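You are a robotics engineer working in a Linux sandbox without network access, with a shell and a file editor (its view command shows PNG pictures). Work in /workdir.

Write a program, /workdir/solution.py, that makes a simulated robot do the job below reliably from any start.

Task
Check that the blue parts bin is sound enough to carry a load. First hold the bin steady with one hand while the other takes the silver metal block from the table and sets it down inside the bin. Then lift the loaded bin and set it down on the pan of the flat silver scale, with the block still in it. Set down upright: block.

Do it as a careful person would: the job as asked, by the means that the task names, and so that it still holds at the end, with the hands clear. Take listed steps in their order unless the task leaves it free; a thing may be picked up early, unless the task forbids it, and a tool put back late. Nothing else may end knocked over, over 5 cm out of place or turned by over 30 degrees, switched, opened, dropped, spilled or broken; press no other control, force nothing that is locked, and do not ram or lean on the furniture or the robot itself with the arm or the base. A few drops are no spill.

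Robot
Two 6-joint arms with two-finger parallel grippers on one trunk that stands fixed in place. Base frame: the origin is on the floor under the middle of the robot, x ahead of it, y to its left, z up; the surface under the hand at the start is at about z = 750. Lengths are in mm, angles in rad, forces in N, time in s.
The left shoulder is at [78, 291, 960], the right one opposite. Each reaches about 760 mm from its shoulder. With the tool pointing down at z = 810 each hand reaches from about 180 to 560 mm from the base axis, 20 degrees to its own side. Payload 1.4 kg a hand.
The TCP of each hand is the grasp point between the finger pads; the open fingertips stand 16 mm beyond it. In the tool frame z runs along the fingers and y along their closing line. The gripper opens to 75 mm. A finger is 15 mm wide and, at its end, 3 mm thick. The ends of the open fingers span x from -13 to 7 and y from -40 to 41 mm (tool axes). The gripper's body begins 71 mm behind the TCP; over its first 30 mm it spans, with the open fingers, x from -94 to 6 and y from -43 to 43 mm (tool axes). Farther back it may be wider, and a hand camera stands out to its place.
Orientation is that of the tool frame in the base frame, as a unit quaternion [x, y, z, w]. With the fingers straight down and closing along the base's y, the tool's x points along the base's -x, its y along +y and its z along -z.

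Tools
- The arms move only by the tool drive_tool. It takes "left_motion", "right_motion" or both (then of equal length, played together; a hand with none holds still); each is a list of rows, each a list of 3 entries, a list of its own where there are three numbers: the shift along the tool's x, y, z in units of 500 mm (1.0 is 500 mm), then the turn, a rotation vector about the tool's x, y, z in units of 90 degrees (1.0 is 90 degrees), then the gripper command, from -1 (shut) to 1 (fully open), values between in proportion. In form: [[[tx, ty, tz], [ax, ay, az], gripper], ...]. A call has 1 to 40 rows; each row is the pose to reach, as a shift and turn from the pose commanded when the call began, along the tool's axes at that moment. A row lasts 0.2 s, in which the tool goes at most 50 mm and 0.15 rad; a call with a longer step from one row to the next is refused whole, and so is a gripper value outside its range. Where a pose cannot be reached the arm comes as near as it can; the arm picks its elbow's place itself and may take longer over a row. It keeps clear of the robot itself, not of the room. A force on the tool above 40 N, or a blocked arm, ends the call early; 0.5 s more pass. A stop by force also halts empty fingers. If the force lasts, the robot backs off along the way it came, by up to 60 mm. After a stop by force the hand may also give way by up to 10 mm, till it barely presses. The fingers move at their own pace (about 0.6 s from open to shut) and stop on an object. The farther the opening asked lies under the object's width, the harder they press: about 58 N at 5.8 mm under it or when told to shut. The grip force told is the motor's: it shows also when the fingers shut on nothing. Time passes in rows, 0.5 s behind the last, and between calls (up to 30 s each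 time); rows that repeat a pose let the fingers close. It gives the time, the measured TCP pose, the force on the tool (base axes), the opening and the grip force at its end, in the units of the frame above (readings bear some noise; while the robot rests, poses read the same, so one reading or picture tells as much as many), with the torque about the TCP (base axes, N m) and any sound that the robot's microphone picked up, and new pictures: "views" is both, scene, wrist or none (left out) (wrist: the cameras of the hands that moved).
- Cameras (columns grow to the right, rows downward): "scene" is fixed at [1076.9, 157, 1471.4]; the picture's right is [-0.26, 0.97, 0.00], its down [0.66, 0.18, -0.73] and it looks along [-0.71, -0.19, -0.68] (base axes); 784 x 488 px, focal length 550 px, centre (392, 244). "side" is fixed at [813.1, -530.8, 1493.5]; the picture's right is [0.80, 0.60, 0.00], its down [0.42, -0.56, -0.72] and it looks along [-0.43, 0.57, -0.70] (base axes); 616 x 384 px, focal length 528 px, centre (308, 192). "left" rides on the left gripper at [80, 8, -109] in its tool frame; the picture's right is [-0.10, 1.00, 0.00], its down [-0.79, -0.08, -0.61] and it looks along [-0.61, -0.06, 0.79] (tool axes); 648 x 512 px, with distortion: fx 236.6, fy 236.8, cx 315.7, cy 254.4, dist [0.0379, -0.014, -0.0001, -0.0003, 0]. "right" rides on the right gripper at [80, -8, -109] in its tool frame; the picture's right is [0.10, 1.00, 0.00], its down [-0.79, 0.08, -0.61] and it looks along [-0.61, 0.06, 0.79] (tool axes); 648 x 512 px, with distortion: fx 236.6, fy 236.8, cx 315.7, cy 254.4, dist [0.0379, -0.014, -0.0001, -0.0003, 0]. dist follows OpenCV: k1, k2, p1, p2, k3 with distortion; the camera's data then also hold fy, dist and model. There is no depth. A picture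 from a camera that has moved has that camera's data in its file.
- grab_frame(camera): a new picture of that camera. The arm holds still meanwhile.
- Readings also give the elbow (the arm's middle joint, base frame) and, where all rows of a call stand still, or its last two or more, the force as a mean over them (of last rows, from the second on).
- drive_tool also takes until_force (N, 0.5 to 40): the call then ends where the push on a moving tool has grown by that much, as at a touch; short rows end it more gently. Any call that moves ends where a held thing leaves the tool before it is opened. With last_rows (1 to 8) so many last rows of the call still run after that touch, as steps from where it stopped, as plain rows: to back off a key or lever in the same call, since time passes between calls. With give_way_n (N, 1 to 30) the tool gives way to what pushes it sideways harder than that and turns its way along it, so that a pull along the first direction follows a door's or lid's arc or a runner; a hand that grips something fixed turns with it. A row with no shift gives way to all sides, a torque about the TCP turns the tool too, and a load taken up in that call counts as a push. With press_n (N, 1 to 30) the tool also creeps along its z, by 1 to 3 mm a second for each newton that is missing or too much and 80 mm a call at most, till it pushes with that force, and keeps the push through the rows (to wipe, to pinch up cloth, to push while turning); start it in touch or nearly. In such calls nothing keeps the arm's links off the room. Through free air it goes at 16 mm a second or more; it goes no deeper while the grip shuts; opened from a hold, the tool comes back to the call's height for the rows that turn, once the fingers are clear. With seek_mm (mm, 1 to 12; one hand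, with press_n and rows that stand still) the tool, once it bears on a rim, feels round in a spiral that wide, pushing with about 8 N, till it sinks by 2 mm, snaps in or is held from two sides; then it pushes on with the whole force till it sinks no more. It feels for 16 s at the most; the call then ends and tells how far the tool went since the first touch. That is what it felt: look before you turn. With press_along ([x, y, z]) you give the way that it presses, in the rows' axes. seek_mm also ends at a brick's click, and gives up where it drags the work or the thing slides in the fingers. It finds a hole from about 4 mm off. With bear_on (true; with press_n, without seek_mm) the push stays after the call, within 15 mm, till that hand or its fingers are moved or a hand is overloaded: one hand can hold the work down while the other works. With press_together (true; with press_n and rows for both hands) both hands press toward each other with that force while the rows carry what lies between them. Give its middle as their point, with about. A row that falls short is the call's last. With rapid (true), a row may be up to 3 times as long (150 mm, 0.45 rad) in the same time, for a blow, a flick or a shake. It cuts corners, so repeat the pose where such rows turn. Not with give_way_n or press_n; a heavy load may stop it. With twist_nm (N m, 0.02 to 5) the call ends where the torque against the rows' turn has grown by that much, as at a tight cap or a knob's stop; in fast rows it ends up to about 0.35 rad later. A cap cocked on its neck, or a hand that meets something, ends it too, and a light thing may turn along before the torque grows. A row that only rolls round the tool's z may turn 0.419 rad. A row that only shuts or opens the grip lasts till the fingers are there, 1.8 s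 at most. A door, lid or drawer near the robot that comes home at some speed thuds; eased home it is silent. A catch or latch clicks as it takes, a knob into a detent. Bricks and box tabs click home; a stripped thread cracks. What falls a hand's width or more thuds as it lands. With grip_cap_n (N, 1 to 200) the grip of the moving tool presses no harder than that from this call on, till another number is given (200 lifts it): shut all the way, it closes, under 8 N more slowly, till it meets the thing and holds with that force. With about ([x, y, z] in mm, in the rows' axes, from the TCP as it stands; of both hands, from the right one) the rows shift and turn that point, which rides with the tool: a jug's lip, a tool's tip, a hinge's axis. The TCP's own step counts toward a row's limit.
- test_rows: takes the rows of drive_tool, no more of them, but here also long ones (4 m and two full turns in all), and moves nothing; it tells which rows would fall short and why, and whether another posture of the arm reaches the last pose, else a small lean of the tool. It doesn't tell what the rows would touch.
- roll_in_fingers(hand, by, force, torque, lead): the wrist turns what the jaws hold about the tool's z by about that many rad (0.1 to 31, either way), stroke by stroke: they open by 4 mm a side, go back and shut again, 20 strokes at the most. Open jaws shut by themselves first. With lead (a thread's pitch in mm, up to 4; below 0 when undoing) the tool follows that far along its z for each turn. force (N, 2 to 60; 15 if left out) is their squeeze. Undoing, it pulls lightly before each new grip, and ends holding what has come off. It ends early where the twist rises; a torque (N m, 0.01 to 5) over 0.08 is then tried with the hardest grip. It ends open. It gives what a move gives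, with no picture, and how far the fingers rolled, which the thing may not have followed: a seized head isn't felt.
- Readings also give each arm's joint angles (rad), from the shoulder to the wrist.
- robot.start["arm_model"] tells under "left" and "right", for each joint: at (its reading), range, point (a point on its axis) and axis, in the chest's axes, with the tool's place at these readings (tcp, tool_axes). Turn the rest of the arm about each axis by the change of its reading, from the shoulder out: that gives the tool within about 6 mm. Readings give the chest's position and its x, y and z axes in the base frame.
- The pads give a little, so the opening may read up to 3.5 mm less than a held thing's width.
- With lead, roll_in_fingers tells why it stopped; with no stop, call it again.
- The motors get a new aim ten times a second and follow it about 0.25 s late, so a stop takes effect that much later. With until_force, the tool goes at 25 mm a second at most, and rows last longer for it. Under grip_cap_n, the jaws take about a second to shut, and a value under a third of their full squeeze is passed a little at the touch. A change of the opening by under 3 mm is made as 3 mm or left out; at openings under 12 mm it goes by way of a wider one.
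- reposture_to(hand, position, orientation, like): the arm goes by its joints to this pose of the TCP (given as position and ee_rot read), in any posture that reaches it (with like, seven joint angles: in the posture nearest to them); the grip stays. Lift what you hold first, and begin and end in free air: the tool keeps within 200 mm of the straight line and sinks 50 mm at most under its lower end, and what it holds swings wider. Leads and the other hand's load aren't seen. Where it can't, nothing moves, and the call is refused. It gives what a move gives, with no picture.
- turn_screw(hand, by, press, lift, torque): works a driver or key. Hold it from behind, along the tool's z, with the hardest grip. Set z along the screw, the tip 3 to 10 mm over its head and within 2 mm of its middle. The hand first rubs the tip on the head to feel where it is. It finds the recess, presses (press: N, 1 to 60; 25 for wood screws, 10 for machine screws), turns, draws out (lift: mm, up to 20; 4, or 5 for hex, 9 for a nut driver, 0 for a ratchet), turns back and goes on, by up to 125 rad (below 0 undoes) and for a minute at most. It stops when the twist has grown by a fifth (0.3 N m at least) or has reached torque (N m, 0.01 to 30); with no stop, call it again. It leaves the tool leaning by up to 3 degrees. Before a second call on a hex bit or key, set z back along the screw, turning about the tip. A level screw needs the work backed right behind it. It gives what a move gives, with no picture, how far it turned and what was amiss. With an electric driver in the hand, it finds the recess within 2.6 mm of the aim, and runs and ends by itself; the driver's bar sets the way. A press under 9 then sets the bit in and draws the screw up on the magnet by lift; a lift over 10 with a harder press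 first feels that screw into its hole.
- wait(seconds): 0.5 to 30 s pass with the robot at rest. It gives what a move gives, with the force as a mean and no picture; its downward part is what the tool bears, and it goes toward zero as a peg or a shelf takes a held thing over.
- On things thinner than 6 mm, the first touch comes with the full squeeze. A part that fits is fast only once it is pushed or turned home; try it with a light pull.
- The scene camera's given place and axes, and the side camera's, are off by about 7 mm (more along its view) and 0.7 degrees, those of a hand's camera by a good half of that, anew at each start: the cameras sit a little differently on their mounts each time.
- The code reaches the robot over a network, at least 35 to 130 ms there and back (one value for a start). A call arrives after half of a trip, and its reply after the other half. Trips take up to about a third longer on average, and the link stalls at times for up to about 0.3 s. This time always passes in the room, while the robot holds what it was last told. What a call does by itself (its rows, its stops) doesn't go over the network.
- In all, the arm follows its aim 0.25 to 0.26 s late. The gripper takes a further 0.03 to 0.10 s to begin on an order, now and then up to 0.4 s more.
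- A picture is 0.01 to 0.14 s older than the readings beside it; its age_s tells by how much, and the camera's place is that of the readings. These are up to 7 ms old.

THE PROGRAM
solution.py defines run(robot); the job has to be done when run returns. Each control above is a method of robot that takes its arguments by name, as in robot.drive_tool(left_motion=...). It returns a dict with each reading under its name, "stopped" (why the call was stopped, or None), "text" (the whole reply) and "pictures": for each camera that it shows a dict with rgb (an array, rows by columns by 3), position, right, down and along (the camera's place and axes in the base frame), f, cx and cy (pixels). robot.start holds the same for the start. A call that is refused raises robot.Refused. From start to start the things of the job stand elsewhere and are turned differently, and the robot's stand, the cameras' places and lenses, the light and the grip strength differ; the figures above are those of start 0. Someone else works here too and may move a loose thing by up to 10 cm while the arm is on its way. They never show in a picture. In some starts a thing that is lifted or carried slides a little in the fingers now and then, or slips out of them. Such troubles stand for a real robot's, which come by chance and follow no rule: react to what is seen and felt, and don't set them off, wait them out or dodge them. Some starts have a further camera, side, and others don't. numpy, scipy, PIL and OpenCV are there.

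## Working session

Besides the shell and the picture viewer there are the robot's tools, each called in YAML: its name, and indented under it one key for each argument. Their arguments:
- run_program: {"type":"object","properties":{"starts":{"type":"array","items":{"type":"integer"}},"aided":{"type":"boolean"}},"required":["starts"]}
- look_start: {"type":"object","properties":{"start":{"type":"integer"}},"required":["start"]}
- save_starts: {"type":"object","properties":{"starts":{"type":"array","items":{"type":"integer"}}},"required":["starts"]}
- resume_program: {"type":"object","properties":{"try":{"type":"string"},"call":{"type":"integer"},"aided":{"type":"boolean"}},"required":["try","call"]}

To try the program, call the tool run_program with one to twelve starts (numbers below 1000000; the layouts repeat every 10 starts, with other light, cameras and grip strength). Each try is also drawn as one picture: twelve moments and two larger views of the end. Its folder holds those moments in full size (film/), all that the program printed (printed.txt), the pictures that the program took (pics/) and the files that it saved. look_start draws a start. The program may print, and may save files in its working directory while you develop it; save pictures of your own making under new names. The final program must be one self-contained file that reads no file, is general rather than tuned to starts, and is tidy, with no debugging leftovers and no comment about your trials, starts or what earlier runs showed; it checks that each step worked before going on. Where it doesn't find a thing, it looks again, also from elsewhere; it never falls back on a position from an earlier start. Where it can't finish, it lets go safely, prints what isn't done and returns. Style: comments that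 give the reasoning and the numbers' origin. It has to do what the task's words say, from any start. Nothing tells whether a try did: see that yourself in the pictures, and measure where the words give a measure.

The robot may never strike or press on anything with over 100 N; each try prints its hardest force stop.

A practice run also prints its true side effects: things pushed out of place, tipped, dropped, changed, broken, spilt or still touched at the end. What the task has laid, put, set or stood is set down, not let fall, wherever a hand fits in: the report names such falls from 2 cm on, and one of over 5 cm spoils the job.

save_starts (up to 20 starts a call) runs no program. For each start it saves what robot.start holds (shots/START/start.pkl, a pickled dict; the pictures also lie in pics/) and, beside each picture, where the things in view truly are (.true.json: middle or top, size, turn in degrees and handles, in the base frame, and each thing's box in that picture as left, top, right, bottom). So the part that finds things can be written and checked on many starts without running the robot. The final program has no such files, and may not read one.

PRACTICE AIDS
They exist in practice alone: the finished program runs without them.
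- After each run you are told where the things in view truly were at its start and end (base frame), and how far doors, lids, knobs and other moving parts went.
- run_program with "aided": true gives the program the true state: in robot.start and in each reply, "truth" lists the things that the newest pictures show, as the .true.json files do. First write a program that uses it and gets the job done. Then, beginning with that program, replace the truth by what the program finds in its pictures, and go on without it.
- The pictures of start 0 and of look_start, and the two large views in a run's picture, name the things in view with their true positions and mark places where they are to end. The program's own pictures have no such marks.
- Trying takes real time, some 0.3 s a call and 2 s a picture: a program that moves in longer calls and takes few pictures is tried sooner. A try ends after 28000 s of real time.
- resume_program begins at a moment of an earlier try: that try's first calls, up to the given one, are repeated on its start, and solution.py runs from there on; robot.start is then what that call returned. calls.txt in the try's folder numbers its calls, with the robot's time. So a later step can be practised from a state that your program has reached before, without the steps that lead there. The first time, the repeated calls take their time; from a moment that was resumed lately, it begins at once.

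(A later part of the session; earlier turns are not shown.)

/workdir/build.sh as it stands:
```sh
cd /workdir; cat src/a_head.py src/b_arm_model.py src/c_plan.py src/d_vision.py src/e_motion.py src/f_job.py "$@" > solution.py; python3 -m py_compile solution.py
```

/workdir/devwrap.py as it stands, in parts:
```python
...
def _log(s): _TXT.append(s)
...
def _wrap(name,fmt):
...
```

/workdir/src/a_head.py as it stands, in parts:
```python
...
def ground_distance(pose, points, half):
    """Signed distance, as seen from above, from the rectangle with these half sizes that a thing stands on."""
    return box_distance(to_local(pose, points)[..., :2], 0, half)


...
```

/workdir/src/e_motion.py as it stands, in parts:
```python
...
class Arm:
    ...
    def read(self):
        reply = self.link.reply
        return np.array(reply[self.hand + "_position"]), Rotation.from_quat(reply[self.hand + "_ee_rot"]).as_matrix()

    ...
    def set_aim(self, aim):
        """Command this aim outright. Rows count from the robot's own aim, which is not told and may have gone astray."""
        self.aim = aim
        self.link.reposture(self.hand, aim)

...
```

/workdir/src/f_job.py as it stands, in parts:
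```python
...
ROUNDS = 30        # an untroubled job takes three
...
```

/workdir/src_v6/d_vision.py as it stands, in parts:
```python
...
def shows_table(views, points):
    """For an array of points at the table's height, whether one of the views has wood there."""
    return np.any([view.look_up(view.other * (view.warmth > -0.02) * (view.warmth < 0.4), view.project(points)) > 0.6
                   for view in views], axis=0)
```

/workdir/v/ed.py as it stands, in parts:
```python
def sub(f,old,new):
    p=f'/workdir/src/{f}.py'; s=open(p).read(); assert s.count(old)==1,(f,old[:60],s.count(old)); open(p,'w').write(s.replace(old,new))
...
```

```bash
cd /workdir && cat -n src/f_job.py | sed -n 1,290p
```

```text
     1	
     2	
     3	# ---------------------------------------------------------------- the job
     4	
     5	ROUNDS = 30        # an untroubled job takes three
     6	MOST_TROUBLES = 6  # in a row, with no hand getting hold of anything
     7	MOVED_REACH = 130  # someone may move a thing by 100 mm
     8	FALL_REACH = 240   # and a dropped block may tumble about as far before that
     9	TABLE_MIDDLE, TABLE_REACH = standing(460, -30, 0), 430  # this square takes in all that the arms can work at
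    10	LAID = np.zeros(3), turn([np.pi / 2, 0, 0])  # the block's frame within that of the lying shape
    11	SURE = {"bin": 0.55, "scale": 0.7, "block": 0.6}  # scores beyond those of chance matches, also of several views
    12	# Where a hand goes to look for a thing that is not found; its camera sees 250 mm around each.
    13	SWEEP = [np.array([x, y, TABLE_Z]) for x, y in ((450, 0), (620, 150), (330, -250), (330, 250), (600, -220))]
    14	
    15	
    16	class Job:
    17	    """Works in rounds: look where everything is, then do the next step that this calls for."""
    18	
    19	    def __init__(self, robot):
    20	        self.link = Link(robot)
    21	        self.arms = {hand: Arm(self.link, hand) for hand in OTHER}
    22	        self.cameras = Cameras(self.link, self.arms)
    23	        self.bin = self.block = self.scale = None  # their poses as last known
    24	        self.holder = None     # the arm that has the bin by its wall
    25	        self.loaded = False    # whether the block was set down in the bin and still stands there
    26	        self.bin_fell = False  # whether the bin has slipped and not been set down since
    27	        self.top_known = True  # whether the block's +z is surely its top; not so after a fall
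    28	        self.troubles = 0      # since a hand last got hold of something
    29	
    30	    @property
    31	    def free_arms(self):
    32	        return [arm for arm in self.arms.values() if arm is not self.holder]
    33	
    34	    def room(self, arm, block=False, is_bare=None):
    35	        return Room(self.bin, self.block if block else None, self.arms[OTHER[arm.hand]].balls(), is_bare)
    36	
    37	    # ---- what is the case
    38	
    39	    def inside_bin(self, places):
    40	        return ground_distance(self.bin, places, BIN_FOOT - BLOCK[0] / 2) < 0
    41	
    42	    def block_stands_in_bin(self):
    43	        return is_upright(self.block) and self.inside_bin(self.block[0])
    44	
    45	    def share_over_scale(self, bin_pose, margin=0):
    46	        """The share of the bin's foot that is over the scale, or within margin of it."""
    47	        x, y = combinations(np.linspace(-1, 1, 9), np.linspace(-1, 1, 13))
    48	        foot = to_world(bin_pose, np.c_[x, y, 0 * x] * np.r_[BIN_FOOT, 0])
    49	        return (ground_distance(self.scale, foot, SCALE - SCALE_CORNER) < SCALE_CORNER + margin).mean()
    50	
    51	    def bin_on_pan(self):
    52	        """Whether the bin's middle is well within the pan, and its foot off the tare button."""
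    53	        off = np.abs(to_local(self.scale, self.bin[0]) - PAN)
    54	        return off[:2].max() < 50 and tare_clearance(self.scale, self.bin[0][None], self.bin[1][None])[0] > 2
    55	
    56	    def note(self, name, pose):
    57	        """The bin, the block or the scale is now at this pose; a block in the bin has gone along with it."""
    58	        if name == "bin" and self.block is not None and self.inside_bin(self.block[0]):
    59	            self.block = compose(pose, compose(inverse(self.bin), self.block))
    60	        setattr(self, name, pose)
    61	
    62	    def rested(self, bin_pose):
    63	        """The bin's pose, were it to stand level on the scale or on the table, whichever is more under it."""
    64	        on_scale = self.share_over_scale(bin_pose) > 0.4
    65	        return standing(*bin_pose[0][:2], yaw_of(bin_pose), TABLE_Z + SCALE_HEIGHT * on_scale)
    66	
    67	    # ---- looking
    68	
    69	    def see_bin(self, arms):
    70	        """Find the resting bin, near where it was first: with an end hidden it looks the same both ways round."""
    71	        views, found = self.cameras.views(*arms), NOTHING
    72	        if self.bin is not None:
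    73	            found = locate(BIN_SHAPE, views, self.bin, MOVED_REACH, 10, np.arange(-90, 90, 7.5))
    74	        if found.score < 0.5:
    75	            found = best_of([found, locate(BIN_SHAPE, views, TABLE_MIDDLE, TABLE_REACH, 10, np.arange(0, 360, 7.5))])
    76	        return found
    77	
    78	    def see_footing(self, arms):
    79	        """Find the bin and, by the scale, its height and lean too: it may stand on the plate or on its edge."""
    80	        found = self.see_bin(arms)
    81	        if not found.score or self.scale is None or not self.share_over_scale(found.pose, margin=20):
    82	            return found
    83	        guesses = [standing(*found.pose[0][:2], yaw_of(found.pose), TABLE_Z + height) for height in (SCALE_HEIGHT, 0)]
    84	        free = follow(BIN_SHAPE, found.views, guesses, spread(12, 5 * DEG))
    85	        return free._replace(score=found.score) if free.score else found
    86	
    87	    def see_scale(self, arms):
    88	        """Find the scale. Under the bin it would seem to wander, so once known it moves only on clear signs."""
    89	        views = [view.behind(self.bin, TABLE_Z + SCALE_HEIGHT) for view in self.cameras.views(*arms)]
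    90	        if self.scale is None:
    91	            found = locate(SCALE_SHAPE, views, TABLE_MIDDLE, TABLE_REACH, 10, np.arange(0, 180, 5))
    92	            return found._replace(pose=display_first(found.views, found.pose)) if found.score else found
    93	        fixed = views[:len(self.cameras.fixed)]
    94	        gone = max(scale_uncovered(view, self.scale, self.bin) for view in fixed) > 0.03
    95	        found = locate(SCALE_SHAPE, views if gone else fixed, self.scale, MOVED_REACH, 10, np.arange(-60, 61, 5))
    96	        if gone or found.score >= SURE["scale"] and differ(found.pose, self.scale, 15, 5 * DEG):
    97	            return found
    98	        return Sighting(np.inf, self.scale, [])
    99	
   100	    def see_block(self, arms, as_it_was=False):
   101	        """Find the block near where it was: as it was, or else standing or lying, in the bin or on the table.
   102	
   103	        Failing that it is sought all over the table, but standing only: many a bright edge passes for a lying block.
   104	        """
   105	        views = self.cameras.views(*arms)
   106	        last = self.block or TABLE_MIDDLE
   107	        was = is_lying(last), self.inside_bin(last[0])
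   108	        long_way = last[1][:, 2 if is_lying(last) else 1]
   109	        yaw = np.arctan2(-long_way[0], long_way[1])
   110	
   111	        def on_table(places):
   112	            reachable = np.min([np.linalg.norm(places - swivel, axis=1) for swivel in SWIVEL.values()], axis=0) < 700
   113	            gaps = ground_distance(self.bin, places, BIN_FOOT), ground_distance(self.scale, places, SCALE)
   114	            return reachable & (np.min(gaps, axis=0) > 5)
   115	
   116	        def attempt(lying, in_bin, middle, reach):
   117	            shape, half, turns = (LYING_SHAPE, BLOCK[0], 18) if lying else (BLOCK_SHAPE, BLOCK[2], 9)
   118	            ground = self.bin[0][2] + BIN_FLOOR if in_bin else TABLE_Z
   119	            found = locate(shape, [view.behind(self.bin, ground + 2 * half) for view in views],
   120	                           standing(*middle[:2], yaw, ground + half), reach, 6, 10 * np.arange(turns),
   121	                           self.inside_bin if in_bin else on_table)
   122	            if not found.score:
   123	                return found
   124	            # A better match is asked of a wide search, and for a change of state with no fall known.
   125	            unlikely = reach == TABLE_REACH or self.top_known and (lying, in_bin) != was
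   126	            pose = same_way(compose(found.pose, LAID) if lying else found.pose, last)
   127	            return Sighting(found.score - 0.15 * unlikely, pose, found.views)
   128	
   129	        if as_it_was:
   130	            return attempt(*was, last[0], MOVED_REACH)
   131	        found, regions = NOTHING, ((False, last[0], FALL_REACH), (True, self.bin[0], BIN_FOOT[1]))
   132	        if self.block is not None:
   133	            found = best_of(attempt(lying, *region) for lying in (False, True) for region in regions)
   134	        if found.score >= SURE["block"]:
   135	            return found
   136	        return best_of([found, attempt(False, False, TABLE_MIDDLE[0], TABLE_REACH)])
   137	
   138	    def look_at(self, arm, target, side):
   139	        """Bring this hand's camera to see target from that side, if there is a way."""
   140	        room = self.room(arm, block=True)
   141	        for _, pose in plan_view(arm.hand, target, side, room):
   142	            if plan_route(arm.hand, arm.pose, pose, room, FULL_OPENING):
   143	                self.travel(arm, pose)
   144	                return True
   145	        return False
   146	
   147	    def seek(self, name, see):
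   148	        """Look for a thing till it is surely seen, if need be with each free hand from several places; else None."""
   149	        found, looker = see(self.free_arms), None
   150	        hints = [at_height(pose, TABLE_Z + BLOCK[2])[0] for pose in (getattr(self, name), found.pose) if pose]
   151	        for target, arm in itertools.product(hints + SWEEP, self.free_arms):
   152	            if found.score >= SURE[name]:
   153	                break
   154	            self.park(looker)
   155	            looker = arm
   156	            if self.look_at(arm, target, UP):
   157	                found = see(self.free_arms)
   158	        if found.score >= SURE[name]:
   159	            self.note(name, self.cameras.adopt(found))
   160	        self.park(looker)
   161	        return found if found.score >= SURE[name] else None
   162	
   163	    def find_top(self, found):
   164	        """After a fall the block's ends look alike but for its label: look at face after face till that shows."""
   165	        unread = [k for k, face in enumerate(long_faces(self.block)) if face[1][2, 1] > -0.5]
   166	        looks = [(k, arm) for k in unread for arm in self.free_arms]
   167	        while True:
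   168	            for view, k in itertools.product(found.views, list(unread)):
   169	                score = read_face(view, long_faces(found.pose)[k])
   170	                if score is not None and abs(score) > 0.55:  # a label scores over 0.8, a bare face under 0.25
   171	                    self.block = self.block if score > 0 else (self.block[0], self.block[1] @ END_OVER_END)
   172	                    self.top_known = True
   173	                    return
   174	                if score is not None and k in unread:
   175	                    unread.remove(k)
   176	            looks = [look for look in looks if look[0] in unread]
   177	            if not looks:
   178	                # The label may be underneath: then the block is stood up the likelier way, and read again.
   179	                self.top_known = not is_lying(self.block)
   180	                return
   181	            k, arm = looks.pop(0)
   182	            place, axes = long_faces(self.block)[k]
   183	            if self.look_at(arm, place, (axes[:, 1] + UP) / np.linalg.norm(axes[:, 1] + UP)):
   184	                found = self.see_block([arm], as_it_was=True)
   185	                self.park(arm)
   186	
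   187	    def survey(self):
   188	        """Look where the three things are. Tells whether the bin stands level."""
   189	        for name, see in (("bin", self.see_footing), ("scale", self.see_scale)):
   190	            if not self.seek(name, see):
   191	                raise Trouble(f"the {name} is not to be seen")
   192	        if lean_of(self.bin) > 3.2 * DEG and self.block is not None:  # 18 mm under one corner tip it by 3.9 degrees
   193	            return False
   194	        self.note("bin", self.rested(self.bin))
   195	        before = self.block
   196	        found = self.seek("block", self.see_block)
   197	        if not found:
   198	            if before is not None:  # it may have toppled, and lean on the bin or be hidden by it
   199	                self.top_known = False
   200	                self.make_room()
   201	            raise Trouble("the block was not to be seen")
   202	        if abs(self.block[1][:, 2] @ (UP if before is None else before[1][:, 2])) < 0.8:
   203	            self.top_known = False
   204	        if not self.top_known:
   205	            self.find_top(found)
   206	        self.loaded = self.loaded and self.block_stands_in_bin()
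   207	        return True
   208	
   209	    def bare_test(self, *harmless):
   210	        """A test of points on the table: are they seen to be bare now, or by a harmless thing (pose, half sizes)?"""
   211	        views = self.cameras.views(*self.free_arms)
   212	
   213	        def is_bare(points):
   214	            bare = shows_table(views, points) & (ground_distance(self.scale, points, SCALE) > 0)  # it may glare like wood
   215	            for pose, half in harmless:
   216	                bare |= box_distance(to_local(pose, points)[..., :len(half)], 0, half) < 25
   217	            return bare
   218	
   219	        return is_bare
   220	
   221	    def watch_block(self, arm):
   222	        """See how the block sits in the fingers: it may have turned about the pads, or slid down."""
   223	        view = self.cameras.view(arm.hand)
   224	        view.leeway = KNOWN  # only the block's place in the hand is in question
   225	        guesses = [[shifted(arm.held_turned(angle * DEG), -drop * UP) for drop in (0, 10) for angle in angles]
   226	                   for angles in ([0], [-12, 12])]
   227	        straight, turned = (follow(BLOCK_SHAPE, [view], poses, spread(5, 3 * DEG)) for poses in guesses)
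   228	        # The fingers hide so many edges that a turned block may fit better by chance, by up to 0.1.
   229	        found = turned if turned.score > straight.score + 0.12 else straight
   230	        if found.score > 0.45:
   231	            arm.grip = compose(inverse(found.pose), arm.pose)
   232	
   233	    def watch_rim(self, arm):
   234	        """Over the bin, see by its outline where the hand is: the new posture and the load have changed its error."""
   235	        view = self.cameras.view(arm.hand)
   236	        view.hide(to_world(arm.held_pose, np.outer([-25, 0, 25], UP)), np.full(3, 30.0))
   237	        found = follow(BIN_SHAPE, [view], [self.bin], KNOWN)
   238	        if found.score > 0.6:  # false fits find about half of the edges at most
   239	            block = compose(corrected(arm.read, found.views[0].error, arm.read[0]), inverse(arm.grip))
   240	            arm.error = arm.error + np.r_[block[0] - arm.held_pose[0], 0, 0, 0]  # so few edges tell the turn poorly
   241	
   242	    def watch_bin(self):
   243	        """See how the carried bin hangs: the hand bends under it, and the wall may turn between the pads."""
   244	        arm = self.holder
   245	        guesses = [arm.held_turned(angle * DEG) for angle in (0, -12, 12)]
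   246	        found = follow(BIN_SHAPE, self.cameras.views(*self.free_arms), guesses, spread(12, 5 * DEG))
   247	        if found.score > 0.45:
   248	            arm.grip = compose(inverse(found.pose), arm.pose)
   249	        self.note("bin", arm.held_pose)
   250	
   251	    # ---- small steps
   252	
   253	    def travel(self, arm, goal):
   254	        route = plan_route(arm.hand, arm.pose, goal, self.room(arm, block=True), arm.asked_opening)
   255	        if route is None:
   256	            raise Trouble(f"the {arm.hand} hand has no free way")
   257	        for pose in route:
   258	            arm.move(pose, FREE)
   259	
   260	    def park(self, arm):
   261	        if arm is not None and differ(arm.pose, PARK[arm.hand], 40, 10 * DEG):
   262	            arm.asked_opening = FULL_OPENING
   263	            self.travel(arm, PARK[arm.hand])
   264	            arm.set_aim(arm.aim)
   265	
   266	    def take(self, arm, name, grip, opening, widths, see):
   267	        """Grip the bin or the block. The hand looks twice on its way down, and goes by what its own camera sees."""
   268	        middle, rises = (BIN_HEIGHT / 2 * UP, (130, WALL_RISE)) if name == "bin" else (0, (130, 55))
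   269	        thing, arm.asked_opening, seen = getattr(self, name), opening, False
   270	        if name == "block" and self.inside_bin(thing[0]):
   271	            rises = (190, 130)  # still over the rim
   272	        for rise, next_rise in zip(rises, (rises[1], 0)):
   273	            room = self.room(arm, block=name == "bin")
   274	            look = plan_look(arm.hand, compose(thing, grip), thing[0] + middle, rise, next_rise, room, opening)
   275	            if rise == rises[0]:
   276	                self.travel(arm, look)
   277	            else:
   278	                arm.move(look, CAREFUL)
   279	            found, before = see([arm]), thing
   280	            if not found.score:
   281	                raise Trouble(f"the {name} is out of sight")
   282	            seen = seen or any(view.camera == arm.hand for view in found.views)
   283	            thing = self.cameras.adopt(found)
   284	            self.note(name, thing)
   285	            if differ(thing, before, 30, 12 * DEG):
   286	                raise Trouble(f"the {name} is not where it was")
   287	            look = compose(thing, compose(inverse(before), look))
   288	        if not seen:
   289	            raise Trouble(f"the {arm.hand} hand does not see the {name}")
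   290	        tool = compose(thing, grip)
```

```bash
cd /workdir && cat -n src/f_job.py | sed -n 290,560p; cat devwrap.py
```

```text
   290	        tool = compose(thing, grip)
   291	        if gap(arm.pose, look)[0] > 8:
   292	            arm.move(look, GENTLE)
   293	        arm.move(tool, GENTLE)
   294	        # The hand's height is the least sure: its body may come to rest on the bin's rim, or a fingertip on the table.
   295	        # Pressing on would only drag things. A finger that has landed on top of the thing is 30 mm short.
   296	        short = arm.pose[0][2] - tool[0][2]
   297	        tool = shifted(tool, max(short - 3, 0) * UP)
   298	        if short < 18:
   299	            arm.settle(tool, (4.5, 2 * DEG), tries=2)
   300	        if short >= 18 or differ(arm.pose, tool, 15, 8 * DEG):
   301	            raise Trouble(f"something keeps the {arm.hand} hand from the {name}")
   302	        grip = compose(inverse(thing), arm.pose)
   303	        arm.set_opening(0)
   304	        if not widths[0] < arm.opening < widths[1]:
   305	            arm.set_opening(opening)
   306	            raise Trouble(f"the {arm.hand} hand did not get hold of the {name}")
   307	        arm.grip, self.troubles = grip, 0
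   308	
   309	    def bring(self, arm, pose, speed, within=(6, 2 * DEG)):
   310	        """Take the held thing to a pose, making up for the arm's sag.
   311	
   312	        Under the bin, friction holds the arm up to 20 mm high or low, by the way its joints
   313	        turn. So the bin goes in steps of 15 mm, each of which makes up for the last.
   314	        """
   315	        count = int(way_length(arm.held_pose, pose) / 15) + 1 if arm is self.holder else 1
   316	        for step in zip(*between(arm.held_pose, pose, np.arange(1, count + 1) / count)):
   317	            arm.move(compose(step, arm.grip), speed, lead=True)
   318	        arm.settle(compose(pose, arm.grip), within)
   319	
   320	    def set_down(self, arm, pose, leeway=15):
   321	        """Lower the held thing from just over a pose till it rests there, at most leeway higher."""
   322	        origin, arm.refuge = arm.refuge, pose  # should anything go wrong from here on, this is the nearest place
   323	        arm.drive(arm.aim_for(compose(pose, arm.grip), lead=True), GENTLE / 2)
   324	        # Now the lead that bore the weight is given up. The aim ends 10 mm too low, more than
   325	        # the height can be wrong by; so soft an arm presses with a few newtons then.
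   326	        arm.move(compose(shifted(pose, -10 * UP), arm.grip), GENTLE)
   327	        if arm.held_pose[0][2] > pose[0][2] + leeway:
   328	            arm.refuge = origin
   329	            raise Trouble(f"what the {arm.hand} hand holds does not get down to its place")
   330	        arm.refuge = None
   331	        self.note("bin" if arm is self.holder else "block", pose)
   332	
   333	    def let_go(self, arm):
   334	        """Open the fingers if they are on something, rise till they are over the bin's rim, and park."""
   335	        arm.grip = arm.refuge = None
   336	        if arm is self.holder:
   337	            self.holder = None
   338	        if arm.asked_opening == 0 and arm.opening > 1:
   339	            arm.set_opening(WALL_OPENING if arm.opening < BLOCK[0] else LOOSE_OPENING)
   340	        clear = (TABLE_Z if self.bin is None else self.bin[0][2]) + BIN_HEIGHT - WALL_DEPTH + WALL_RISE
   341	        if arm.pose[0][2] < clear:
   342	            arm.move(at_height(arm.pose, clear), CAREFUL)
   343	        self.park(arm)
   344	
   345	    # ---- large steps
   346	
   347	    def hold_bin(self, hand, grip):
   348	        arm = self.arms[hand]
   349	        if self.holder is not None:
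   350	            self.let_go(self.holder)
   351	        self.park(self.arms[OTHER[hand]])
   352	        self.take(arm, "bin", grip, WALL_OPENING, (1.5, 5.5), self.see_bin)
   353	        self.holder = arm
   354	        # Shutting may have drawn the bin to the fingers by some mm.
   355	        self.note("bin", self.cameras.adopt(self.see_bin(self.free_arms)) or self.bin)
   356	        arm.grip = compose(inverse(self.bin), arm.pose)
   357	
   358	    def hold_for_carrying(self):
   359	        """Keep the grip on the bin if it reaches the pan, else take one that does."""
   360	        arm = self.holder
   361	        if arm is not None and np.isfinite(plan_goal(arm.hand, arm.grip, self.bin, self.scale)[0]):
   362	            return
   363	        hand, grip = plan_carry(self.bin, self.block, self.scale)
   364	        if hand is None:
   365	            raise Trouble("no grip carries the bin to the pan")
   366	        self.hold_bin(hand, grip)
   367	
   368	    def move_block(self, arm, hold, spot):
   369	        """Take the block by this hold and set it down at spot."""
   370	        self.take(arm, "block", hold, BLOCK_OPENING, (32, 40), lambda arms: self.see_block(arms, as_it_was=True))
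   371	        arm.refuge = self.block
   372	        for pose in block_way(self.block, spot, self.bin):
   373	            self.bring(arm, pose, CAREFUL)
   374	            self.watch_block(arm)
   375	        if self.inside_bin(spot[0]):
   376	            self.watch_rim(arm)
   377	            arm.settle(compose(pose, arm.grip), (6, 3 * DEG))
   378	        tool = compose(spot, arm.grip)
   379	        if np.min(self.room(arm).check_lift(arm.hand, tool[0][None], tool[1][None], LOOSE_OPENING, 60)) < 0:
   380	            raise Trouble("the block has slid too far in the fingers")
   381	        if self.holder is not None and self.holder.has_lost_it:
   382	            raise Trouble("the bin is no longer held")
   383	        self.bring(arm, shifted(spot, 14 * UP), CAREFUL, (6, 1.5 * DEG))
   384	        self.set_down(arm, spot)
   385	        self.loaded = self.block_stands_in_bin()
   386	        self.let_go(arm)
   387	
   388	    def load_block(self):
   389	        """The next step towards a block that stands in the bin."""
   390	        held_before = self.holder is not None
   391	        if not held_before:
   392	            _, hand, grip = plan_hold(self.bin, self.block, self.scale)
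   393	            if hand is not None:
   394	                self.hold_bin(hand, grip)
   395	        if self.holder is not None:
   396	            arm, = self.free_arms
   397	            _, hold, spot = plan_loading(arm.hand, self.block, self.bin, self.holder.grip, self.room(arm))
   398	            if hold is not None:
   399	                return self.move_block(arm, hold, spot)
   400	        if held_before and plan_hold(self.bin, self.block, self.scale)[0] < DETOUR_COST:
   401	            self.let_go(self.holder)  # another grip on the bin will do
   402	        elif not self.clear_block():
   403	            if not self.block_stands_in_bin():
   404	                return self.make_room()
   405	            print("The block fell into the bin and stands there; no hand fits in to set it down anew.")
   406	            self.loaded = True
   407	
   408	    def clear_block(self):
   409	        """Take a block that is not upright, or can't be loaded from there, to a better place; False if no hand can."""
   410	        for arm in self.free_arms:
   411	            self.park(arm)
   412	        is_bare = self.bare_test((self.block, BLOCK + 5))
   413	        loader = loader_for(self.scale)
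   414	        plans = [(*plan_clearing(arm.hand, loader, self.block, self.bin, self.room(arm, is_bare=is_bare)), arm)
   415	                 for arm in self.free_arms]
   416	        _, hold, spot, arm = min(plans, key=lambda plan: plan[0])
   417	        if hold is not None and (not is_upright(self.block) or gap(spot, self.block)[0] > 45):
   418	            self.move_block(arm, hold, spot)
   419	            return True
   420	        if self.holder is None:
   421	            return False
   422	        self.let_go(self.holder)
   423	        return self.clear_block()
   424	
   425	    def make_room(self):
   426	        """Carry the bin to where it is less in the way of the block, or easier to load."""
   427	        grips = [(cost + 2, hand, grip) for hand in OTHER for cost, grip in plan_grips(hand, self.bin, self.block)]
   428	        if self.holder is not None:
   429	            grips.append((0, self.holder.hand, self.holder.grip))
   430	        hand, grip, goal = plan_shift(grips, self.bin, self.block, self.scale, self.bare_test((self.bin, BIN_TOP - 10)))
   431	        if goal is None:
   432	            raise Trouble("the block is out of reach or sight, and there is no better place for the bin")
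   433	        if self.holder is None or grip is not self.holder.grip:
   434	            self.hold_bin(hand, grip)
   435	        self.carry_bin(lambda: goal)
   436	
   437	    def pan_goal(self):
   438	        """Where the held bin is to go; the scale is looked at again, as it may have been moved."""
   439	        found = self.see_scale(self.free_arms)
   440	        if found.score < SURE["scale"]:
   441	            raise Trouble("the scale is not where it was")
   442	        self.scale = found.pose
   443	        cost, goal = plan_goal(self.holder.hand, self.holder.grip, self.bin, self.scale)
   444	        if not np.isfinite(cost):
   445	            raise Trouble("the pan is out of reach by this grip")
   446	        return goal
   447	
   448	    def carry_bin(self, goal_of):
   449	        """Lift the held bin, carry it level and set it down at goal_of(), which is asked anew on the way."""
   450	        arm, height = self.holder, TABLE_Z + CARRY_HEIGHT
   451	        is_bare = self.bare_test((self.bin, BIN_TOP), (self.scale, SCALE))
   452	        arm.refuge, here = self.bin, at_height(self.rested(self.bin), height)
   453	        self.bring(arm, here, GENTLE)
   454	        for _ in range(12):
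   455	            self.watch_bin()
   456	            goal = goal_of()
   457	            distance, angle = gap(here, at_height(goal, height))
   458	            if distance < 12 and angle < 8 * DEG:
   459	                break
   460	            if gap(self.bin, here)[1] > 4 * DEG:
   461	                self.bring(arm, here, GENTLE, (8, 2 * DEG))
   462	            here = plan_leg(arm.hand, arm.grip, here, goal, self.scale, is_bare)
   463	            self.bring(arm, here, CAREFUL)
   464	        for rise in (CARRY_HEIGHT - SCALE_HEIGHT - 10, 14, 14):
   465	            self.bring(arm, shifted(goal, rise * UP), GENTLE, (4, 1.2 * DEG))
   466	            self.watch_bin()
   467	            if not differ(self.bin, shifted(goal, 14 * UP), 8, 2.5 * DEG):
   468	                break
   469	        self.set_down(arm, goal)
   470	        self.bin_fell = False
   471	        self.let_go(arm)
   472	
   473	    def step(self):
   474	        """Do what is due next. Tells whether the job was found done."""
   475	        level = self.survey()
   476	        if self.loaded and level and self.bin_on_pan() and self.holder is None and not self.bin_fell:
   477	            return True
   478	        if self.loaded:
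   479	            self.hold_for_carrying()
   480	            self.carry_bin(self.pan_goal)
   481	        elif level and self.bin[0][2] == TABLE_Z:
   482	            self.load_block()
   483	        else:  # on the scale only one hand would reach it
   484	            self.make_room()
   485	        return False
   486	
   487	    # ---- after a trouble
   488	
   489	    def note_slip(self, arm):
   490	        """What slipped out is to be looked for under the hand."""
   491	        if arm is self.holder:
   492	            self.note("bin", self.rested(arm.held_pose))
   493	            self.bin_fell = True
   494	        else:
   495	            self.block, self.top_known, self.loaded = arm.held_pose, False, False
   496	        arm.grip = arm.refuge = None
   497	
   498	    def put_back(self, arm, right_here):
   499	        """Set the held thing down where it was taken from, or right under where it is."""
   500	        ends = arm.held_pose, arm.refuge
   501	        if arm is self.holder:
   502	            way = [at_height(pose, TABLE_Z + CARRY_HEIGHT) for pose in ends]
   503	        else:
   504	            way = block_way(*ends, self.bin)
   505	        spot = arm.refuge
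   506	        if right_here or gap(*way)[0] < 30:
   507	            way, spot = [], (np.r_[way[0][0][:2], spot[0][2]], spot[1])
   508	        for pose in way:
   509	            self.bring(arm, pose, GENTLE)
   510	        if arm.held_pose[0][2] > spot[0][2] + 14:
   511	            self.bring(arm, shifted(spot, 14 * UP), GENTLE)
   512	        self.set_down(arm, spot, leeway=50 if right_here else 15)
   513	
   514	    def regroup(self, keep_hold):
   515	        """Put back what is still in the air and clear the hands; one that only steadies the bin may stay."""
   516	        for attempt in range(5):
   517	            try:
   518	                for arm in sorted(self.arms.values(), key=lambda arm: arm is self.holder):
   519	                    if arm.has_lost_it:
   520	                        self.note_slip(arm)
   521	                    if arm.refuge is not None:
   522	                        self.put_back(arm, right_here=attempt > 1)
   523	                    elif keep_hold and arm is self.holder and arm.grip is not None:
   524	                        continue
   525	                    self.let_go(arm)
   526	                return
   527	            except Trouble as trouble:
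   528	                print(f"While clearing the hands: {trouble}.")
   529	
   530	    def finish(self):
   531	        """Tells whether the job got done."""
   532	        for _ in range(ROUNDS):
   533	            try:
   534	                if self.step():
   535	                    return True
   536	            except Exception as trouble:  # nor must a computation that fails on some picture leave things in the air
   537	                print(f"Trouble: {trouble}.")
   538	                self.regroup(keep_hold=True)
   539	                self.troubles += 1
   540	                self.cameras.forget(fixed_too=self.troubles > 1)
   541	                if self.troubles >= MOST_TROUBLES or any(arm.refuge for arm in self.arms.values()):
   542	                    break
   543	        self.regroup(keep_hold=False)
   544	        return False
   545	
   546	
   547	def run(robot):
   548	    job = Job(robot)
   549	    if job.finish():
   550	        print("Done: the bin stands on the scale's pan with the block upright in it.")
   551	    elif job.loaded:
   552	        print("Not done: the block stands in the bin, but the bin is not on the scale's pan.")
   553	    else:
   554	        print("Not done: the block does not stand in the bin, and the loaded bin is not on the scale's pan.")


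# ---- development only
import traceback, pickle
np.set_printoptions(precision=1,suppress=True,linewidth=200)
_TXT=[]; _T={}; _J=[None]; _REC=[]; _TR=[]; _AIM={}
def _log(s): _TXT.append(s)
def _tp(name):
    t=_T.get({'bin':'blue parts bin','block':'short test block','scale':'parts scale pan'}[name])
    if not t: return ''
    return f"[{' '.join('%d'%v for v in t.get('centre',t.get('top')))} y{t['yaw']:.0f} t{t.get('tilt',0):.0f}]"
def _p(P,mid=0): return 'None' if P is None else f"({' '.join('%d'%round(v) for v in to_world(P,mid*UP))} y{np.degrees(yaw_of(P)):.0f} t{np.degrees(lean_of(P)):.0f})"
class _Robot:
    def __init__(s,r):
        if 'noside' in FAULT: r.start['pictures'].pop('side',None)
        s.r=r; s.start=r.start; s.Refused=r.Refused; s.n=0; s.note(r.start)
    def note(s,r):
        for t in r.get('truth',[]): _T[t['name']]=t
        return r
    def drive_tool(s,**k):
        s.n+=1; r=s.note(s.r.drive_tool(**k))
        h='left' if 'left_motion' in k else 'right'; _TR.append((s.n,h,len(k[h+'_motion']),{q:v for q,v in r.items() if q.startswith(h) or q=='time_s'},_J[0].arms[h].error))
        if r['stopped']: _log('  STOP '+str(r['stopped']))
        snd=[l for l in r['text'].split('\n') if 'sound' in l or 'heard' in l or 'thud' in l]
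        if snd: _log('  SND '+str(snd))
        return r
    def reposture_to(s,**k):
        h=k['hand']
        try: r=s.note(s.r.reposture_to(**k))
        except s.Refused as e: s.n+=1; _log('  REFUSED '+str(e)); raise
        s.n+=1; _AIM[s.n]=np.array(k['position']),Rotation.from_quat(k['orientation']).as_matrix()
        _TR.append((s.n,h,0,{q:v for q,v in r.items() if q.startswith(h) or q=='time_s'},_J[0].arms[h].error))
        if r['stopped']: _log('  STOP(rep) '+str(r['stopped']))
        snd=[l for l in r['text'].split('\n') if 'sound' in l or 'heard' in l or 'thud' in l]
        if snd: _log('  SND '+str(snd))
        return r
    def grab_frame(s,**k): s.n+=1; return s.note(s.r.grab_frame(**k))
def _wrap(name,fmt):
    f=getattr(Job,name)
    def g(self,*a,**k):
        if name.startswith(('see_','watch_')) and _SAVE:
            pre={n:getattr(self,n) for n in('bin','block','scale')}; mounts={c:(m.error,m.leeway) for c,m in self.cameras.mounts.items()}; grips={h:x.grip for h,x in self.arms.items()}
        r=f(self,*a,**k)
        if name.startswith(('see_','watch_')) and _SAVE:
            pics={c:{**p,'rgb':cv2.imencode('.png',p['rgb'])[1]} for c,p in self.link.pictures.items()}
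            _REC.append(dict(name=name,n=self.link.robot.n,pre=pre,mounts=mounts,grips=grips,holder=self.holder and self.holder.hand,args=[[x.hand for x in v] if isinstance(v,list) else getattr(v,'hand',v) for v in a],kw=k,reply={q:v for q,v in self.link.reply.items() if q not in('pictures','truth','text','arm_model')},pics=None if _REC and _REC[-1]['n']==self.link.robot.n else pics,truth=dict(_T)))
        _log(f"{self.link.robot.n} {self.link.reply['time_s']:.0f}s {name} "+fmt(self,r,*a)); return r
    setattr(Job,name,g)
_SAVE=True; ROUNDS=12
_s=lambda n,mid:(lambda j,r,*a:f"{r.score:.2f} {_p(r.pose,mid)} {_tp(n)} "+' '.join(v.camera[:2]+(str(np.r_[v.error[:3],np.degrees(v.error[3:])].round().astype(int).tolist()).replace(' ','') if v.camera in OTHER else '') for v in r.views))
_wrap('see_bin',_s('bin',62.5)); _wrap('see_footing',_s('bin',62.5)); _wrap('see_block',_s('block',0)); _wrap('see_scale',lambda j,r,*a:f"{r.score:.2f} {_p(r.pose and compose(r.pose,(PAN,np.eye(3))))} {_tp('scale')} "+' '.join(v.camera[:2] for v in r.views))
_wrap('watch_bin',lambda j,r:f"{_F[0]:.2f} {_p(j.bin,62.5)} {_tp('bin')} blk {_tp('block')}")
_wrap('watch_block',lambda j,r,a:f"{_F[0]:.2f} {_p(a.held_pose)} {_tp('block')} grip {a.grip[0]} {np.degrees(np.arccos(-a.grip[1][2,2])):.0f}")
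_wrap('take',lambda j,r,a,n,g,*x:f"{n} {a.hand} open {a.opening} grip {a.grip[0]} {np.degrees(np.arccos(-a.grip[1][2,2])):.0f}")
_wrap('set_down',lambda j,r,a,p:f"{_p(p)} held {_p(a.held_pose)} F {j.link.reply[a.hand+'_contact_force']}")
_wrap('watch_rim',lambda j,r,a:f"{_F[0]:.2f} {_p(a.held_pose)} {_tp('block')}")
_wrap('find_top',lambda j,r,*a:f"known {j.top_known} {_p(j.block)} {_tp('block')}")
_wrap('look_at',lambda j,r,a,t,sd:f"{r} {a.hand} {t} {sd}")
_drive=Arm.drive
def _d(self,aim,*a,**k):
    _AIM[self.link.robot.n+1]=aim; return _drive(self,aim,*a,**k)
Arm.drive=_d
_init=Job.__init__
def _i(self,r): _J[0]=self; _init(self,r)
Job.__init__=_i
_F=[0]; _follow=follow
def follow(*a):
    r=_follow(*a); _F[0]=r.score; return r
_print=print
def print(*a): _log('## '+' '.join(map(str,a))); _print(*a)
_bring=Job.bring; _HIT=[0]
def _b(self,arm,pose,*a,**k):
    _bring(self,arm,pose,*a,**k)
    if _HIT[0]: return
    hit=('binlift' in FAULT and arm is self.holder) or ('binmid' in FAULT and arm is self.holder and self.share_over_scale(pose)>0.15) \
        or ('blockover' in FAULT and arm is not self.holder and self.inside_bin(pose[0])) or ('blockhigh' in FAULT and arm is not self.holder)
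    if hit:
        _HIT[0]=1; _log('FAULT'); self.link.drive(arm.hand,[[[0,0,0],[0,0,0],0.3]]*5); self.link.drive(arm.hand,[[[0,0,.0],[0,0,0],0.3]]*2)
        arm.aim=shifted(arm.read,70*UP) if False else arm.aim
        h=arm.held_pose; g=arm.grip; arm.grip=None; arm.asked_opening=48; arm.move(shifted(arm.pose,(70 if arm is self.holder else 0)*UP),CAREFUL); arm.set_opening(0); arm.grip=compose(inverse(h),arm.pose)
        raise Trouble('it slipped (injected)')
Job.bring=_b
_wrap('make_room',lambda j,r:f"{_p(j.bin,62.5)} {_tp('bin')}")
_step=Job.step
def _st(self):
    try: return _step(self)
    except Trouble: raise
    except Exception: _log('BUG '+traceback.format_exc()); _print('BUG'); raise
Job.step=_st
_run=run
def run(robot):
    try: _run(_Robot(robot))
    except Exception: _log(traceback.format_exc()); _print(traceback.format_exc()[-600:])
    finally: open('log.txt','w').write('\n'.join(_TXT)+'\n'); pickle.dump(_REC,open('rec.pkl','wb')); pickle.dump((_TR,_AIM),open('trace.pkl','wb'))
```

```bash
cd /workdir/v && cat > e13.py <<'EOF'
from ed import *
sub('e_motion.py','''        """Command this aim outright. Rows count from the robot's own aim, which is not told and may have gone astray."""''','''        """Command this aim outright. Rows count from the robot's own aim, which is not told and may be astray."""''')
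sub('f_job.py','''            bare = shows_table(views, points) & (ground_distance(self.scale, points, SCALE) > 0)  # it may glare like wood
''','''            off_scale = ground_distance(self.scale, points, SCALE) > 0  # in a glare its plate looks like the table
            bare = shows_table(views, points) & off_scale
''')
EOF
cat ed.py; python3 e13.py; cd ..; awk 'length>120{print FILENAME": "FNR}' src/*.py
python3 - <<'EOF'
s=open('/workdir/devwrap.py').read()
s=s.replace("""        if r['stopped']: _log('  STOP '+str(r['stopped']))
""","""        if r['stopped']: _log('  STOP '+str(r['stopped']))
        if 'out of reach' in r['text']: _log('  SHORT '+str([l for l in r['text'].split('\\n') if 'out of reach' in l])[:300])
""")
s=s.replace("_wrap('set_down',lambda j,r,a,p:","_wrap('set_down',lambda j,r,a,p:")
s=s.replace("_SAVE=True; ROUNDS=12","_SAVE=True")
open('/workdir/devwrap.py','w').write(s)
EOF
cat t43.py rp2.py; cat src/d_vision.py | sed -n 1,200p
```

```text
def sub(f,old,new):
    p=f'/workdir/src/{f}.py'; s=open(p).read(); assert s.count(old)==1,(f,old[:60],s.count(old)); open(p,'w').write(s.replace(old,new))
def between_(f,a,b,new):
    p=f'/workdir/src/{f}.py'; s=open(p).read(); i=s.index(a); k=s.index(b,i); open(p,'w').write(s[:i]+new+s[k:])
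src/e_motion.py: 95
src/f_job.py: 214
from rp import *
for d in ('runs/021_start50','runs/021_start53'):
    R=load(d); r=[r for r in R if r['name']=='see_block'][0]; j=job_of(r); j.block=None; j.bin=None; j.scale=None
    j.look_at=lambda *a:False; j.park=lambda a:None
    print(j.survey(),P(j.bin,62),P(j.block),P(j.scale))
    c,h,g=plan_hold(j.bin,j.block,j.scale); print(c,h)
    print(P(plan_shift(h,g,j.bin,j.block,j.bare_test((j.bin,BIN_TOP-10)))))
    lying=standing(*j.block[0][:2],0.4,TABLE_Z+18); lying=compose(lying,LAID)
    arm=j.arms['right']; room=Room(j.bin,None,balls_at('left',PARK['left'],75),j.bare_test((j.block,BLOCK+5)))
    c,hold,spot=plan_clearing('right','right',lying,j.bin,room); print(c,P(spot))
    print(len(plan_route('right',arm.pose,PARK['right'],j.room(arm,True),75)))
# replay from a try's own pictures
from rp import *
import rp,json,os
_R=load('/workdir/runs/021_start50')[0]
def _cam(p): return np.array(p['position']),np.array([p[k] for k in('right','down','along')]).T
MOUNT={h:compose(inverse((np.array(_R['reply'][h+'_position']),Rotation.from_quat(_R['reply'][h+'_ee_rot']).as_matrix())),_cam(_R['pics'][h])) for h in OTHER}
def groups(d):
    F=sorted((int(os.path.basename(f).split('_')[0]),f) for f in glob.glob(f'{d}/pics/*.json')); G=[]; last=-9
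    for n,f in F:
        c=f.split('_')[-1][:-5]
        if n>last+1 or c in G[-1][1]: G.append((n,{}))
        G[-1][1][c]=f; last=n
    return G
def job_at(g,opening={}):
    pics={c:{**json.load(open(f)),'rgb':cv2.imread(f[:-4]+'png')[...,::-1]} for c,f in g.items()}; reply={}
    for h in OTHER:
        t=compose(_cam(pics[h]),inverse(MOUNT[h])) if h in pics else PARK[h]
        reply|={h+'_position':t[0],h+'_ee_rot':Rotation.from_matrix(t[1]).as_quat(),h+'_opening':opening.get(h,75)}
    j=Job(SimpleNamespace(start={**reply,'pictures':pics})); j.there=[j.arms[h] for h in OTHER if h in pics]; return j


# ---------------------------------------------------------------- seeing

def sample(image, pixels):
    """Bilinear values of a one-channel image at an array of (column, row)."""
    return map_coordinates(image, [pixels[..., 1], pixels[..., 0]], order=1, mode="nearest")


def corrected(pose, error, pivot):
    """The pose after a small correction: a shift, and a turn about pivot (six numbers)."""
    axes = turn(error[3:])
    return pivot + axes @ (pose[0] - pivot) + error[:3], axes @ pose[1]


def spread(shift, angle):
    return np.r_[[shift] * 3, [angle] * 3]


class View:
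    """A picture, the camera that took it, and how far that camera is off its given pose."""

    def __init__(self, camera, picture, error, leeway, pivot=None):
        self.camera = camera
        self.given = np.array(picture["position"]), np.array([picture[k] for k in ("right", "down", "along")]).T
        self.error, self.expected, self.leeway = np.array(error), np.array(error), leeway
        self.pivot = self.given[0] if pivot is None else pivot
        self.focal = np.array([picture["f"], picture.get("fy", picture["f"])])
        self.centre = np.array([picture["cx"], picture["cy"]])
        self.distortion = np.array(picture.get("dist", np.zeros(5)), float)
        rgb = cv2.GaussianBlur(np.asarray(picture["rgb"], np.float32), (0, 0), 0.8)
        self.size = np.array(rgb.shape[1::-1])
        self.light = np.log(rgb.mean(2) + 15)
        # One number parts the three materials in light and in shade: the wooden table
        # is at 0.12 to 0.3, bare metal near 0 and the bin at -0.3 to -0.6.
        self.warmth = (rgb[..., 0] - rgb[..., 2]) / (rgb[..., 0] + rgb[..., 2] + 20)
        self.blue = np.clip((-self.warmth - 0.12) / 0.2, 0, 1)
        # The same against the light of the neighbourhood: here a blurred edge stays in its place.
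        self.chill = (rgb[..., 2] - rgb[..., 0]) / cv2.GaussianBlur(rgb[..., 0] + rgb[..., 2] + 20, (0, 0), 5)
        self.open = np.ones(self.light.shape, bool)  # where nothing known stands in the way
        # Cameras differ in colour cast and exposure, so metal is told from the table as this one sees it.
        x, y = combinations(np.arange(250, 700, 10), np.arange(-400, 200, 10))
        pixels = self.project(np.c_[x, y, np.full(len(x), TABLE_Z)])
        table = pixels[self.look_up(self.warmth, pixels) > 0.04]
        wood_warmth = np.median(np.r_[self.look_up(self.warmth, table), 0.1])
        wood_light = np.median(np.r_[self.look_up(self.light, table), 4.0])
        grey = np.clip(2.5 - 3.3 * self.warmth / wood_warmth, 0, 1) * np.clip((self.warmth + 0.24) / 0.08, 0, 1)
        # A metal top mirrors the ceiling: it has at least 0.6 of the table's light, dark plastic under 0.5.
        self.metal = grey * np.clip((self.light - wood_light + 0.7) / 0.2, 0, 1)
        self.wood = self.warmth > 0.7 * wood_warmth
        self.other = np.maximum(1 - grey, rgb[..., 0] > 248)  # over-exposed, wood is as white as metal

    @property
    def pose(self):
        return corrected(self.given, self.error, self.pivot)

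    def project(self, points, pose=None):
        q = to_local(pose or self.pose, points)
        flat = q[..., :2] / np.maximum(q[..., 2:], 1e-3)  # what is behind lands far outside
        r2 = np.minimum(flat[..., :1] ** 2 + flat[..., 1:] ** 2, 3.5)  # the picture's corners are at 3.1
        return flat * (1 + r2 * (self.distortion[0] + r2 * self.distortion[1])) * self.focal + self.centre

    def rays(self, pixels):
        """Unit vectors along the lines of sight of these pixels."""
        flat = cv2.undistortPoints(((pixels - self.centre) / self.focal).reshape(-1, 1, 2), np.eye(3), self.distortion)
        rays = np.c_[flat[:, 0], np.ones(len(flat))] @ self.pose[1].T
        return rays / np.linalg.norm(rays, axis=1, keepdims=True)

    def mask(self, test):
        """Where a test of the lines of sight holds, tried at every fourth pixel."""
        pixels = np.stack(np.meshgrid(*[np.arange(1.5, n, 4) for n in self.size]), axis=-1)
        return cv2.resize(test(self.rays(pixels)).reshape(pixels.shape[:2]).astype(np.uint8), tuple(self.size)) > 0

    def hide(self, centres, radii):
        """Leave out what these balls cover."""
        centres = centres - self.pose[0]
        tangent2 = (centres**2).sum(1) - radii**2
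        centres, tangents = centres[tangent2 > 0], np.sqrt(tangent2[tangent2 > 0])
        self.open = self.open & ~self.mask(lambda rays: (rays @ centres.T > tangents).any(1))

    def behind(self, bin_pose, z):
        """A copy that also leaves out where the bin, if given, hides things at height z."""
        view, eye = copy(self), self.pose[0]
        if bin_pose is not None:
            hidden = self.mask(lambda rays: bin_hits(bin_pose, eye, rays) * -rays[:, 2] < eye[2] - z)
            surely_bin = (self.blue > 0.5).astype(np.uint8)  # the camera's error must not hide anything else
            if to_local(bin_pose, eye)[1] < -BIN_TOP[1]:     # but the white label would pass for metal
                corners = np.clip(self.project(to_world(bin_pose, BIN_LABEL)), -1e4, 1e4)
                cv2.fillConvexPoly(surely_bin, corners.astype(np.int32), 1)
            view.open = self.open & (cv2.dilate(hidden * surely_bin, np.ones((5, 5), np.uint8)) == 0)
        return view

    def magnification(self, point):
        return self.focal[0] / np.linalg.norm(point - self.pose[0])

    def doubt(self, point):
        """By how many mm the camera may misplace this point."""
        return np.hypot(self.leeway[0], self.leeway[3] * np.linalg.norm(point - self.pose[0]))

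    def align(self, seen, pose):
        """Correct the camera so that what it has seen at one pose is at the other."""
        place, axes = compose(compose(pose, inverse(seen)), self.pose)
        axes = axes @ self.given[1].T
        self.error = np.r_[place - self.pivot - axes @ (self.given[0] - self.pivot), turn_vector(axes)]

    def look_up(self, image, pixels):
        """Nearest values of an image; zero outside the picture and behind the robot."""
        column, row = (np.clip(pixels[..., k] + 1.5, 0, self.size[k] + 1).astype(int) for k in (0, 1))
        return np.pad(image * self.open, 1)[row, column]

    def shows(self, pixels):
        return self.look_up(self.open, pixels)

    def grain(self, shape, blur):
        """Per pixel, a complex number whose angle is twice that of the edge there; its size is 1 at a clear edge."""
        total, energy = 0, 0
        for image in [self.blue] if shape is BIN_SHAPE else [self.light, 3 * self.chill]:
            image = cv2.GaussianBlur(image, (0, 0), blur)
            slope = (cv2.Sobel(image, -1, 1, 0) + 1j * cv2.Sobel(image, -1, 0, 1)) * blur / 8
            total, energy = total - slope**2, energy + np.abs(slope) ** 2
        return total / (energy + 0.04**2)


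CROSS = np.array([(0, 0), (1, 0), (-1, 0), (0, 1), (0, -1)])
BIN_CORE = np.c_[40 * CROSS, np.full(len(CROSS), 30)]


class Shape:
    """Points along a thing's edges, each with the edge's direction and the normals of the two faces there."""

    def __init__(self, edges, step, half=None, foot=0.0):
        """half gives the half sizes of a flat metal top and its height; foot is the height of the table."""
        rows = []
        for start, end, *normals in edges:
            way = np.subtract(end, start)
            length = np.linalg.norm(way)
            count = max(round(length / step), 1)
            rows += [(start + way * (k + 0.5) / count, way / length, *normals) for k in range(count)]
        self.points, self.directions, *self.normals = np.array(rows, float).transpose(1, 0, 2)
        self.weights, self.core = np.ones(len(rows)), BIN_CORE
        if half is not None:
            self.core = np.c_[0.7 * half[:2].min() * CROSS, np.full(len(CROSS), half[2])]
            # Upright metal faces mirror the table and fade into it; a top mirrors the ceiling.
            self.weights += 2 * (self.points[:, 2] > half[2] - 1e-3)
            signs = np.array([(x, y) for x in (-1, 0, 1) for y in (-1, 0, 1) if x or y])
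            self.top = np.c_[0.65 * signs * half[:2], np.full(8, half[2])]
            self.around = np.c_[signs * (half[:2] + 25), np.full(8, foot)]


def box_edges(corner):
    """The twelve edges of a box; corner gives the corner that belongs to three signs."""
    edges = []
    for axis, first, second in itertools.product(range(3), (-1, 1), (-1, 1)):
        along, a, b = np.roll(np.eye(3), -axis, axis=0)
        a, b = first * a, second * b
        edges.append((corner(a + b - along), corner(a + b + along), a, b))
    return edges


def bin_point(x, y, z, inset=0.0):
    """The point of the bin's outside at height z; x and y run from -1 to 1."""
    half = BIN_FOOT + (BIN_TOP - BIN_FOOT) * z / BIN_HEIGHT
    return np.array([x * (half[0] - inset), y * half[1], z])


def bin_model():
    """The bin's edges, and its walls as quadrilaterals."""
    top, low = BIN_HEIGHT, BIN_FRONT_HEIGHT
    edges = [edge for edge in box_edges(lambda s: bin_point(s[0], s[1], top * (s[2] > 0)))
             if not (edge[2][1] < 0 and edge[3][2] > 0)]  # no rim over the front
    edges.append((bin_point(-1, -1, low, BIN_POST), bin_point(1, -1, low, BIN_POST), (0, -1, 0), UP))
    walls = [[bin_point(x, y, 0) for x, y in ((-1, -1), (1, -1), (1, 1), (-1, 1))]]
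    for y, high in ((-1, low), (1, top)):
        walls.append([bin_point(x, y, z) for x, z in ((-1, 0), (1, 0), (1, high), (-1, high))])
    for x in (-1, 1):
        post = [bin_point(x, -1, z, inset) for z, inset in ((low, BIN_POST), (top, BIN_POST), (top, 0), (low, 0))]
        walls += [post, [bin_point(x, y, z) for y, z in ((-1, 0), (1, 0), (1, top), (-1, top))]]
        edges.append((post[0], post[1], (0, -1, 0), UP))
    shape = Shape(edges, 12)
    # In a search the white label on the front would pass for the table under its foot.
    shape.weights[(shape.points[:, 1] < 1 - BIN_FOOT[1]) & (shape.points[:, 2] < 1)] = 0
    return shape, np.array(walls)


def scale_model():
    """The straight parts of the edge of the scale's plate."""
    edges = []
    for normal, along in ((np.roll([s, 0], k), np.roll([0, 1], k)) for s in (-1, 1) for k in (0, 1)):
        start, end = (np.r_[normal * SCALE + s * along * (SCALE - SCALE_CORNER), SCALE_HEIGHT] for s in (-1, 1))
        edges.append((start, end, UP, UP))
    return Shape(edges, 12, np.r_[SCALE, SCALE_HEIGHT])


def block_model(half):
    return Shape(box_edges(lambda signs: signs * half), 7, half, -half[2])


BIN_SHAPE, BIN_WALLS = bin_model()
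SCALE_SHAPE = scale_model()
BLOCK_SHAPE, LYING_SHAPE = block_model(BLOCK), block_model(BLOCK[[0, 2, 1]])Traceback (most recent call last):
  File "/workdir/v/e13.py", line 2, in <module>
    sub('e_motion.py','''        """Command this aim outright. Rows count from the robot's own aim, which is not told and may have gone astray."""''','''        """Command this aim outright. Rows count from the robot's own aim, which is not told and may be astray."""''')
    ~~~^^^^^^^^^^^^^^^^^^^^^^^^^^^^^^^^^^^^^^^^^^^^^^^^^^^^^^^^^^^^^^^^^^^^^^^^^^^^^^^^^^^^^^^^^^^^^^^^^^^^^^^^^^^^^^^^^^^^^^^^^^^^^^^^^^^^^^^^^^^^^^^^^^^^^^^^^^^^^^^^^^^^^^^^^^^^^^^^^^^^^^^^^^^^^^^^^^^^^^^^^^^^^^^^^^^^^^^^^^^^^^^^^^^^^^^^^^^^^^^^^^^^^^^^^^^^^^^^^^^^^^^^
  File "/workdir/v/ed.py", line 2, in sub
    p=f'/workdir/src/{f}.py'; s=open(p).read(); assert s.count(old)==1,(f,old[:60],s.count(old)); open(p,'w').write(s.replace(old,new))
                                ~~~~^^^
FileNotFoundError: [Errno 2] No such file or directory: '/workdir/src/e_motion.py.py'
```

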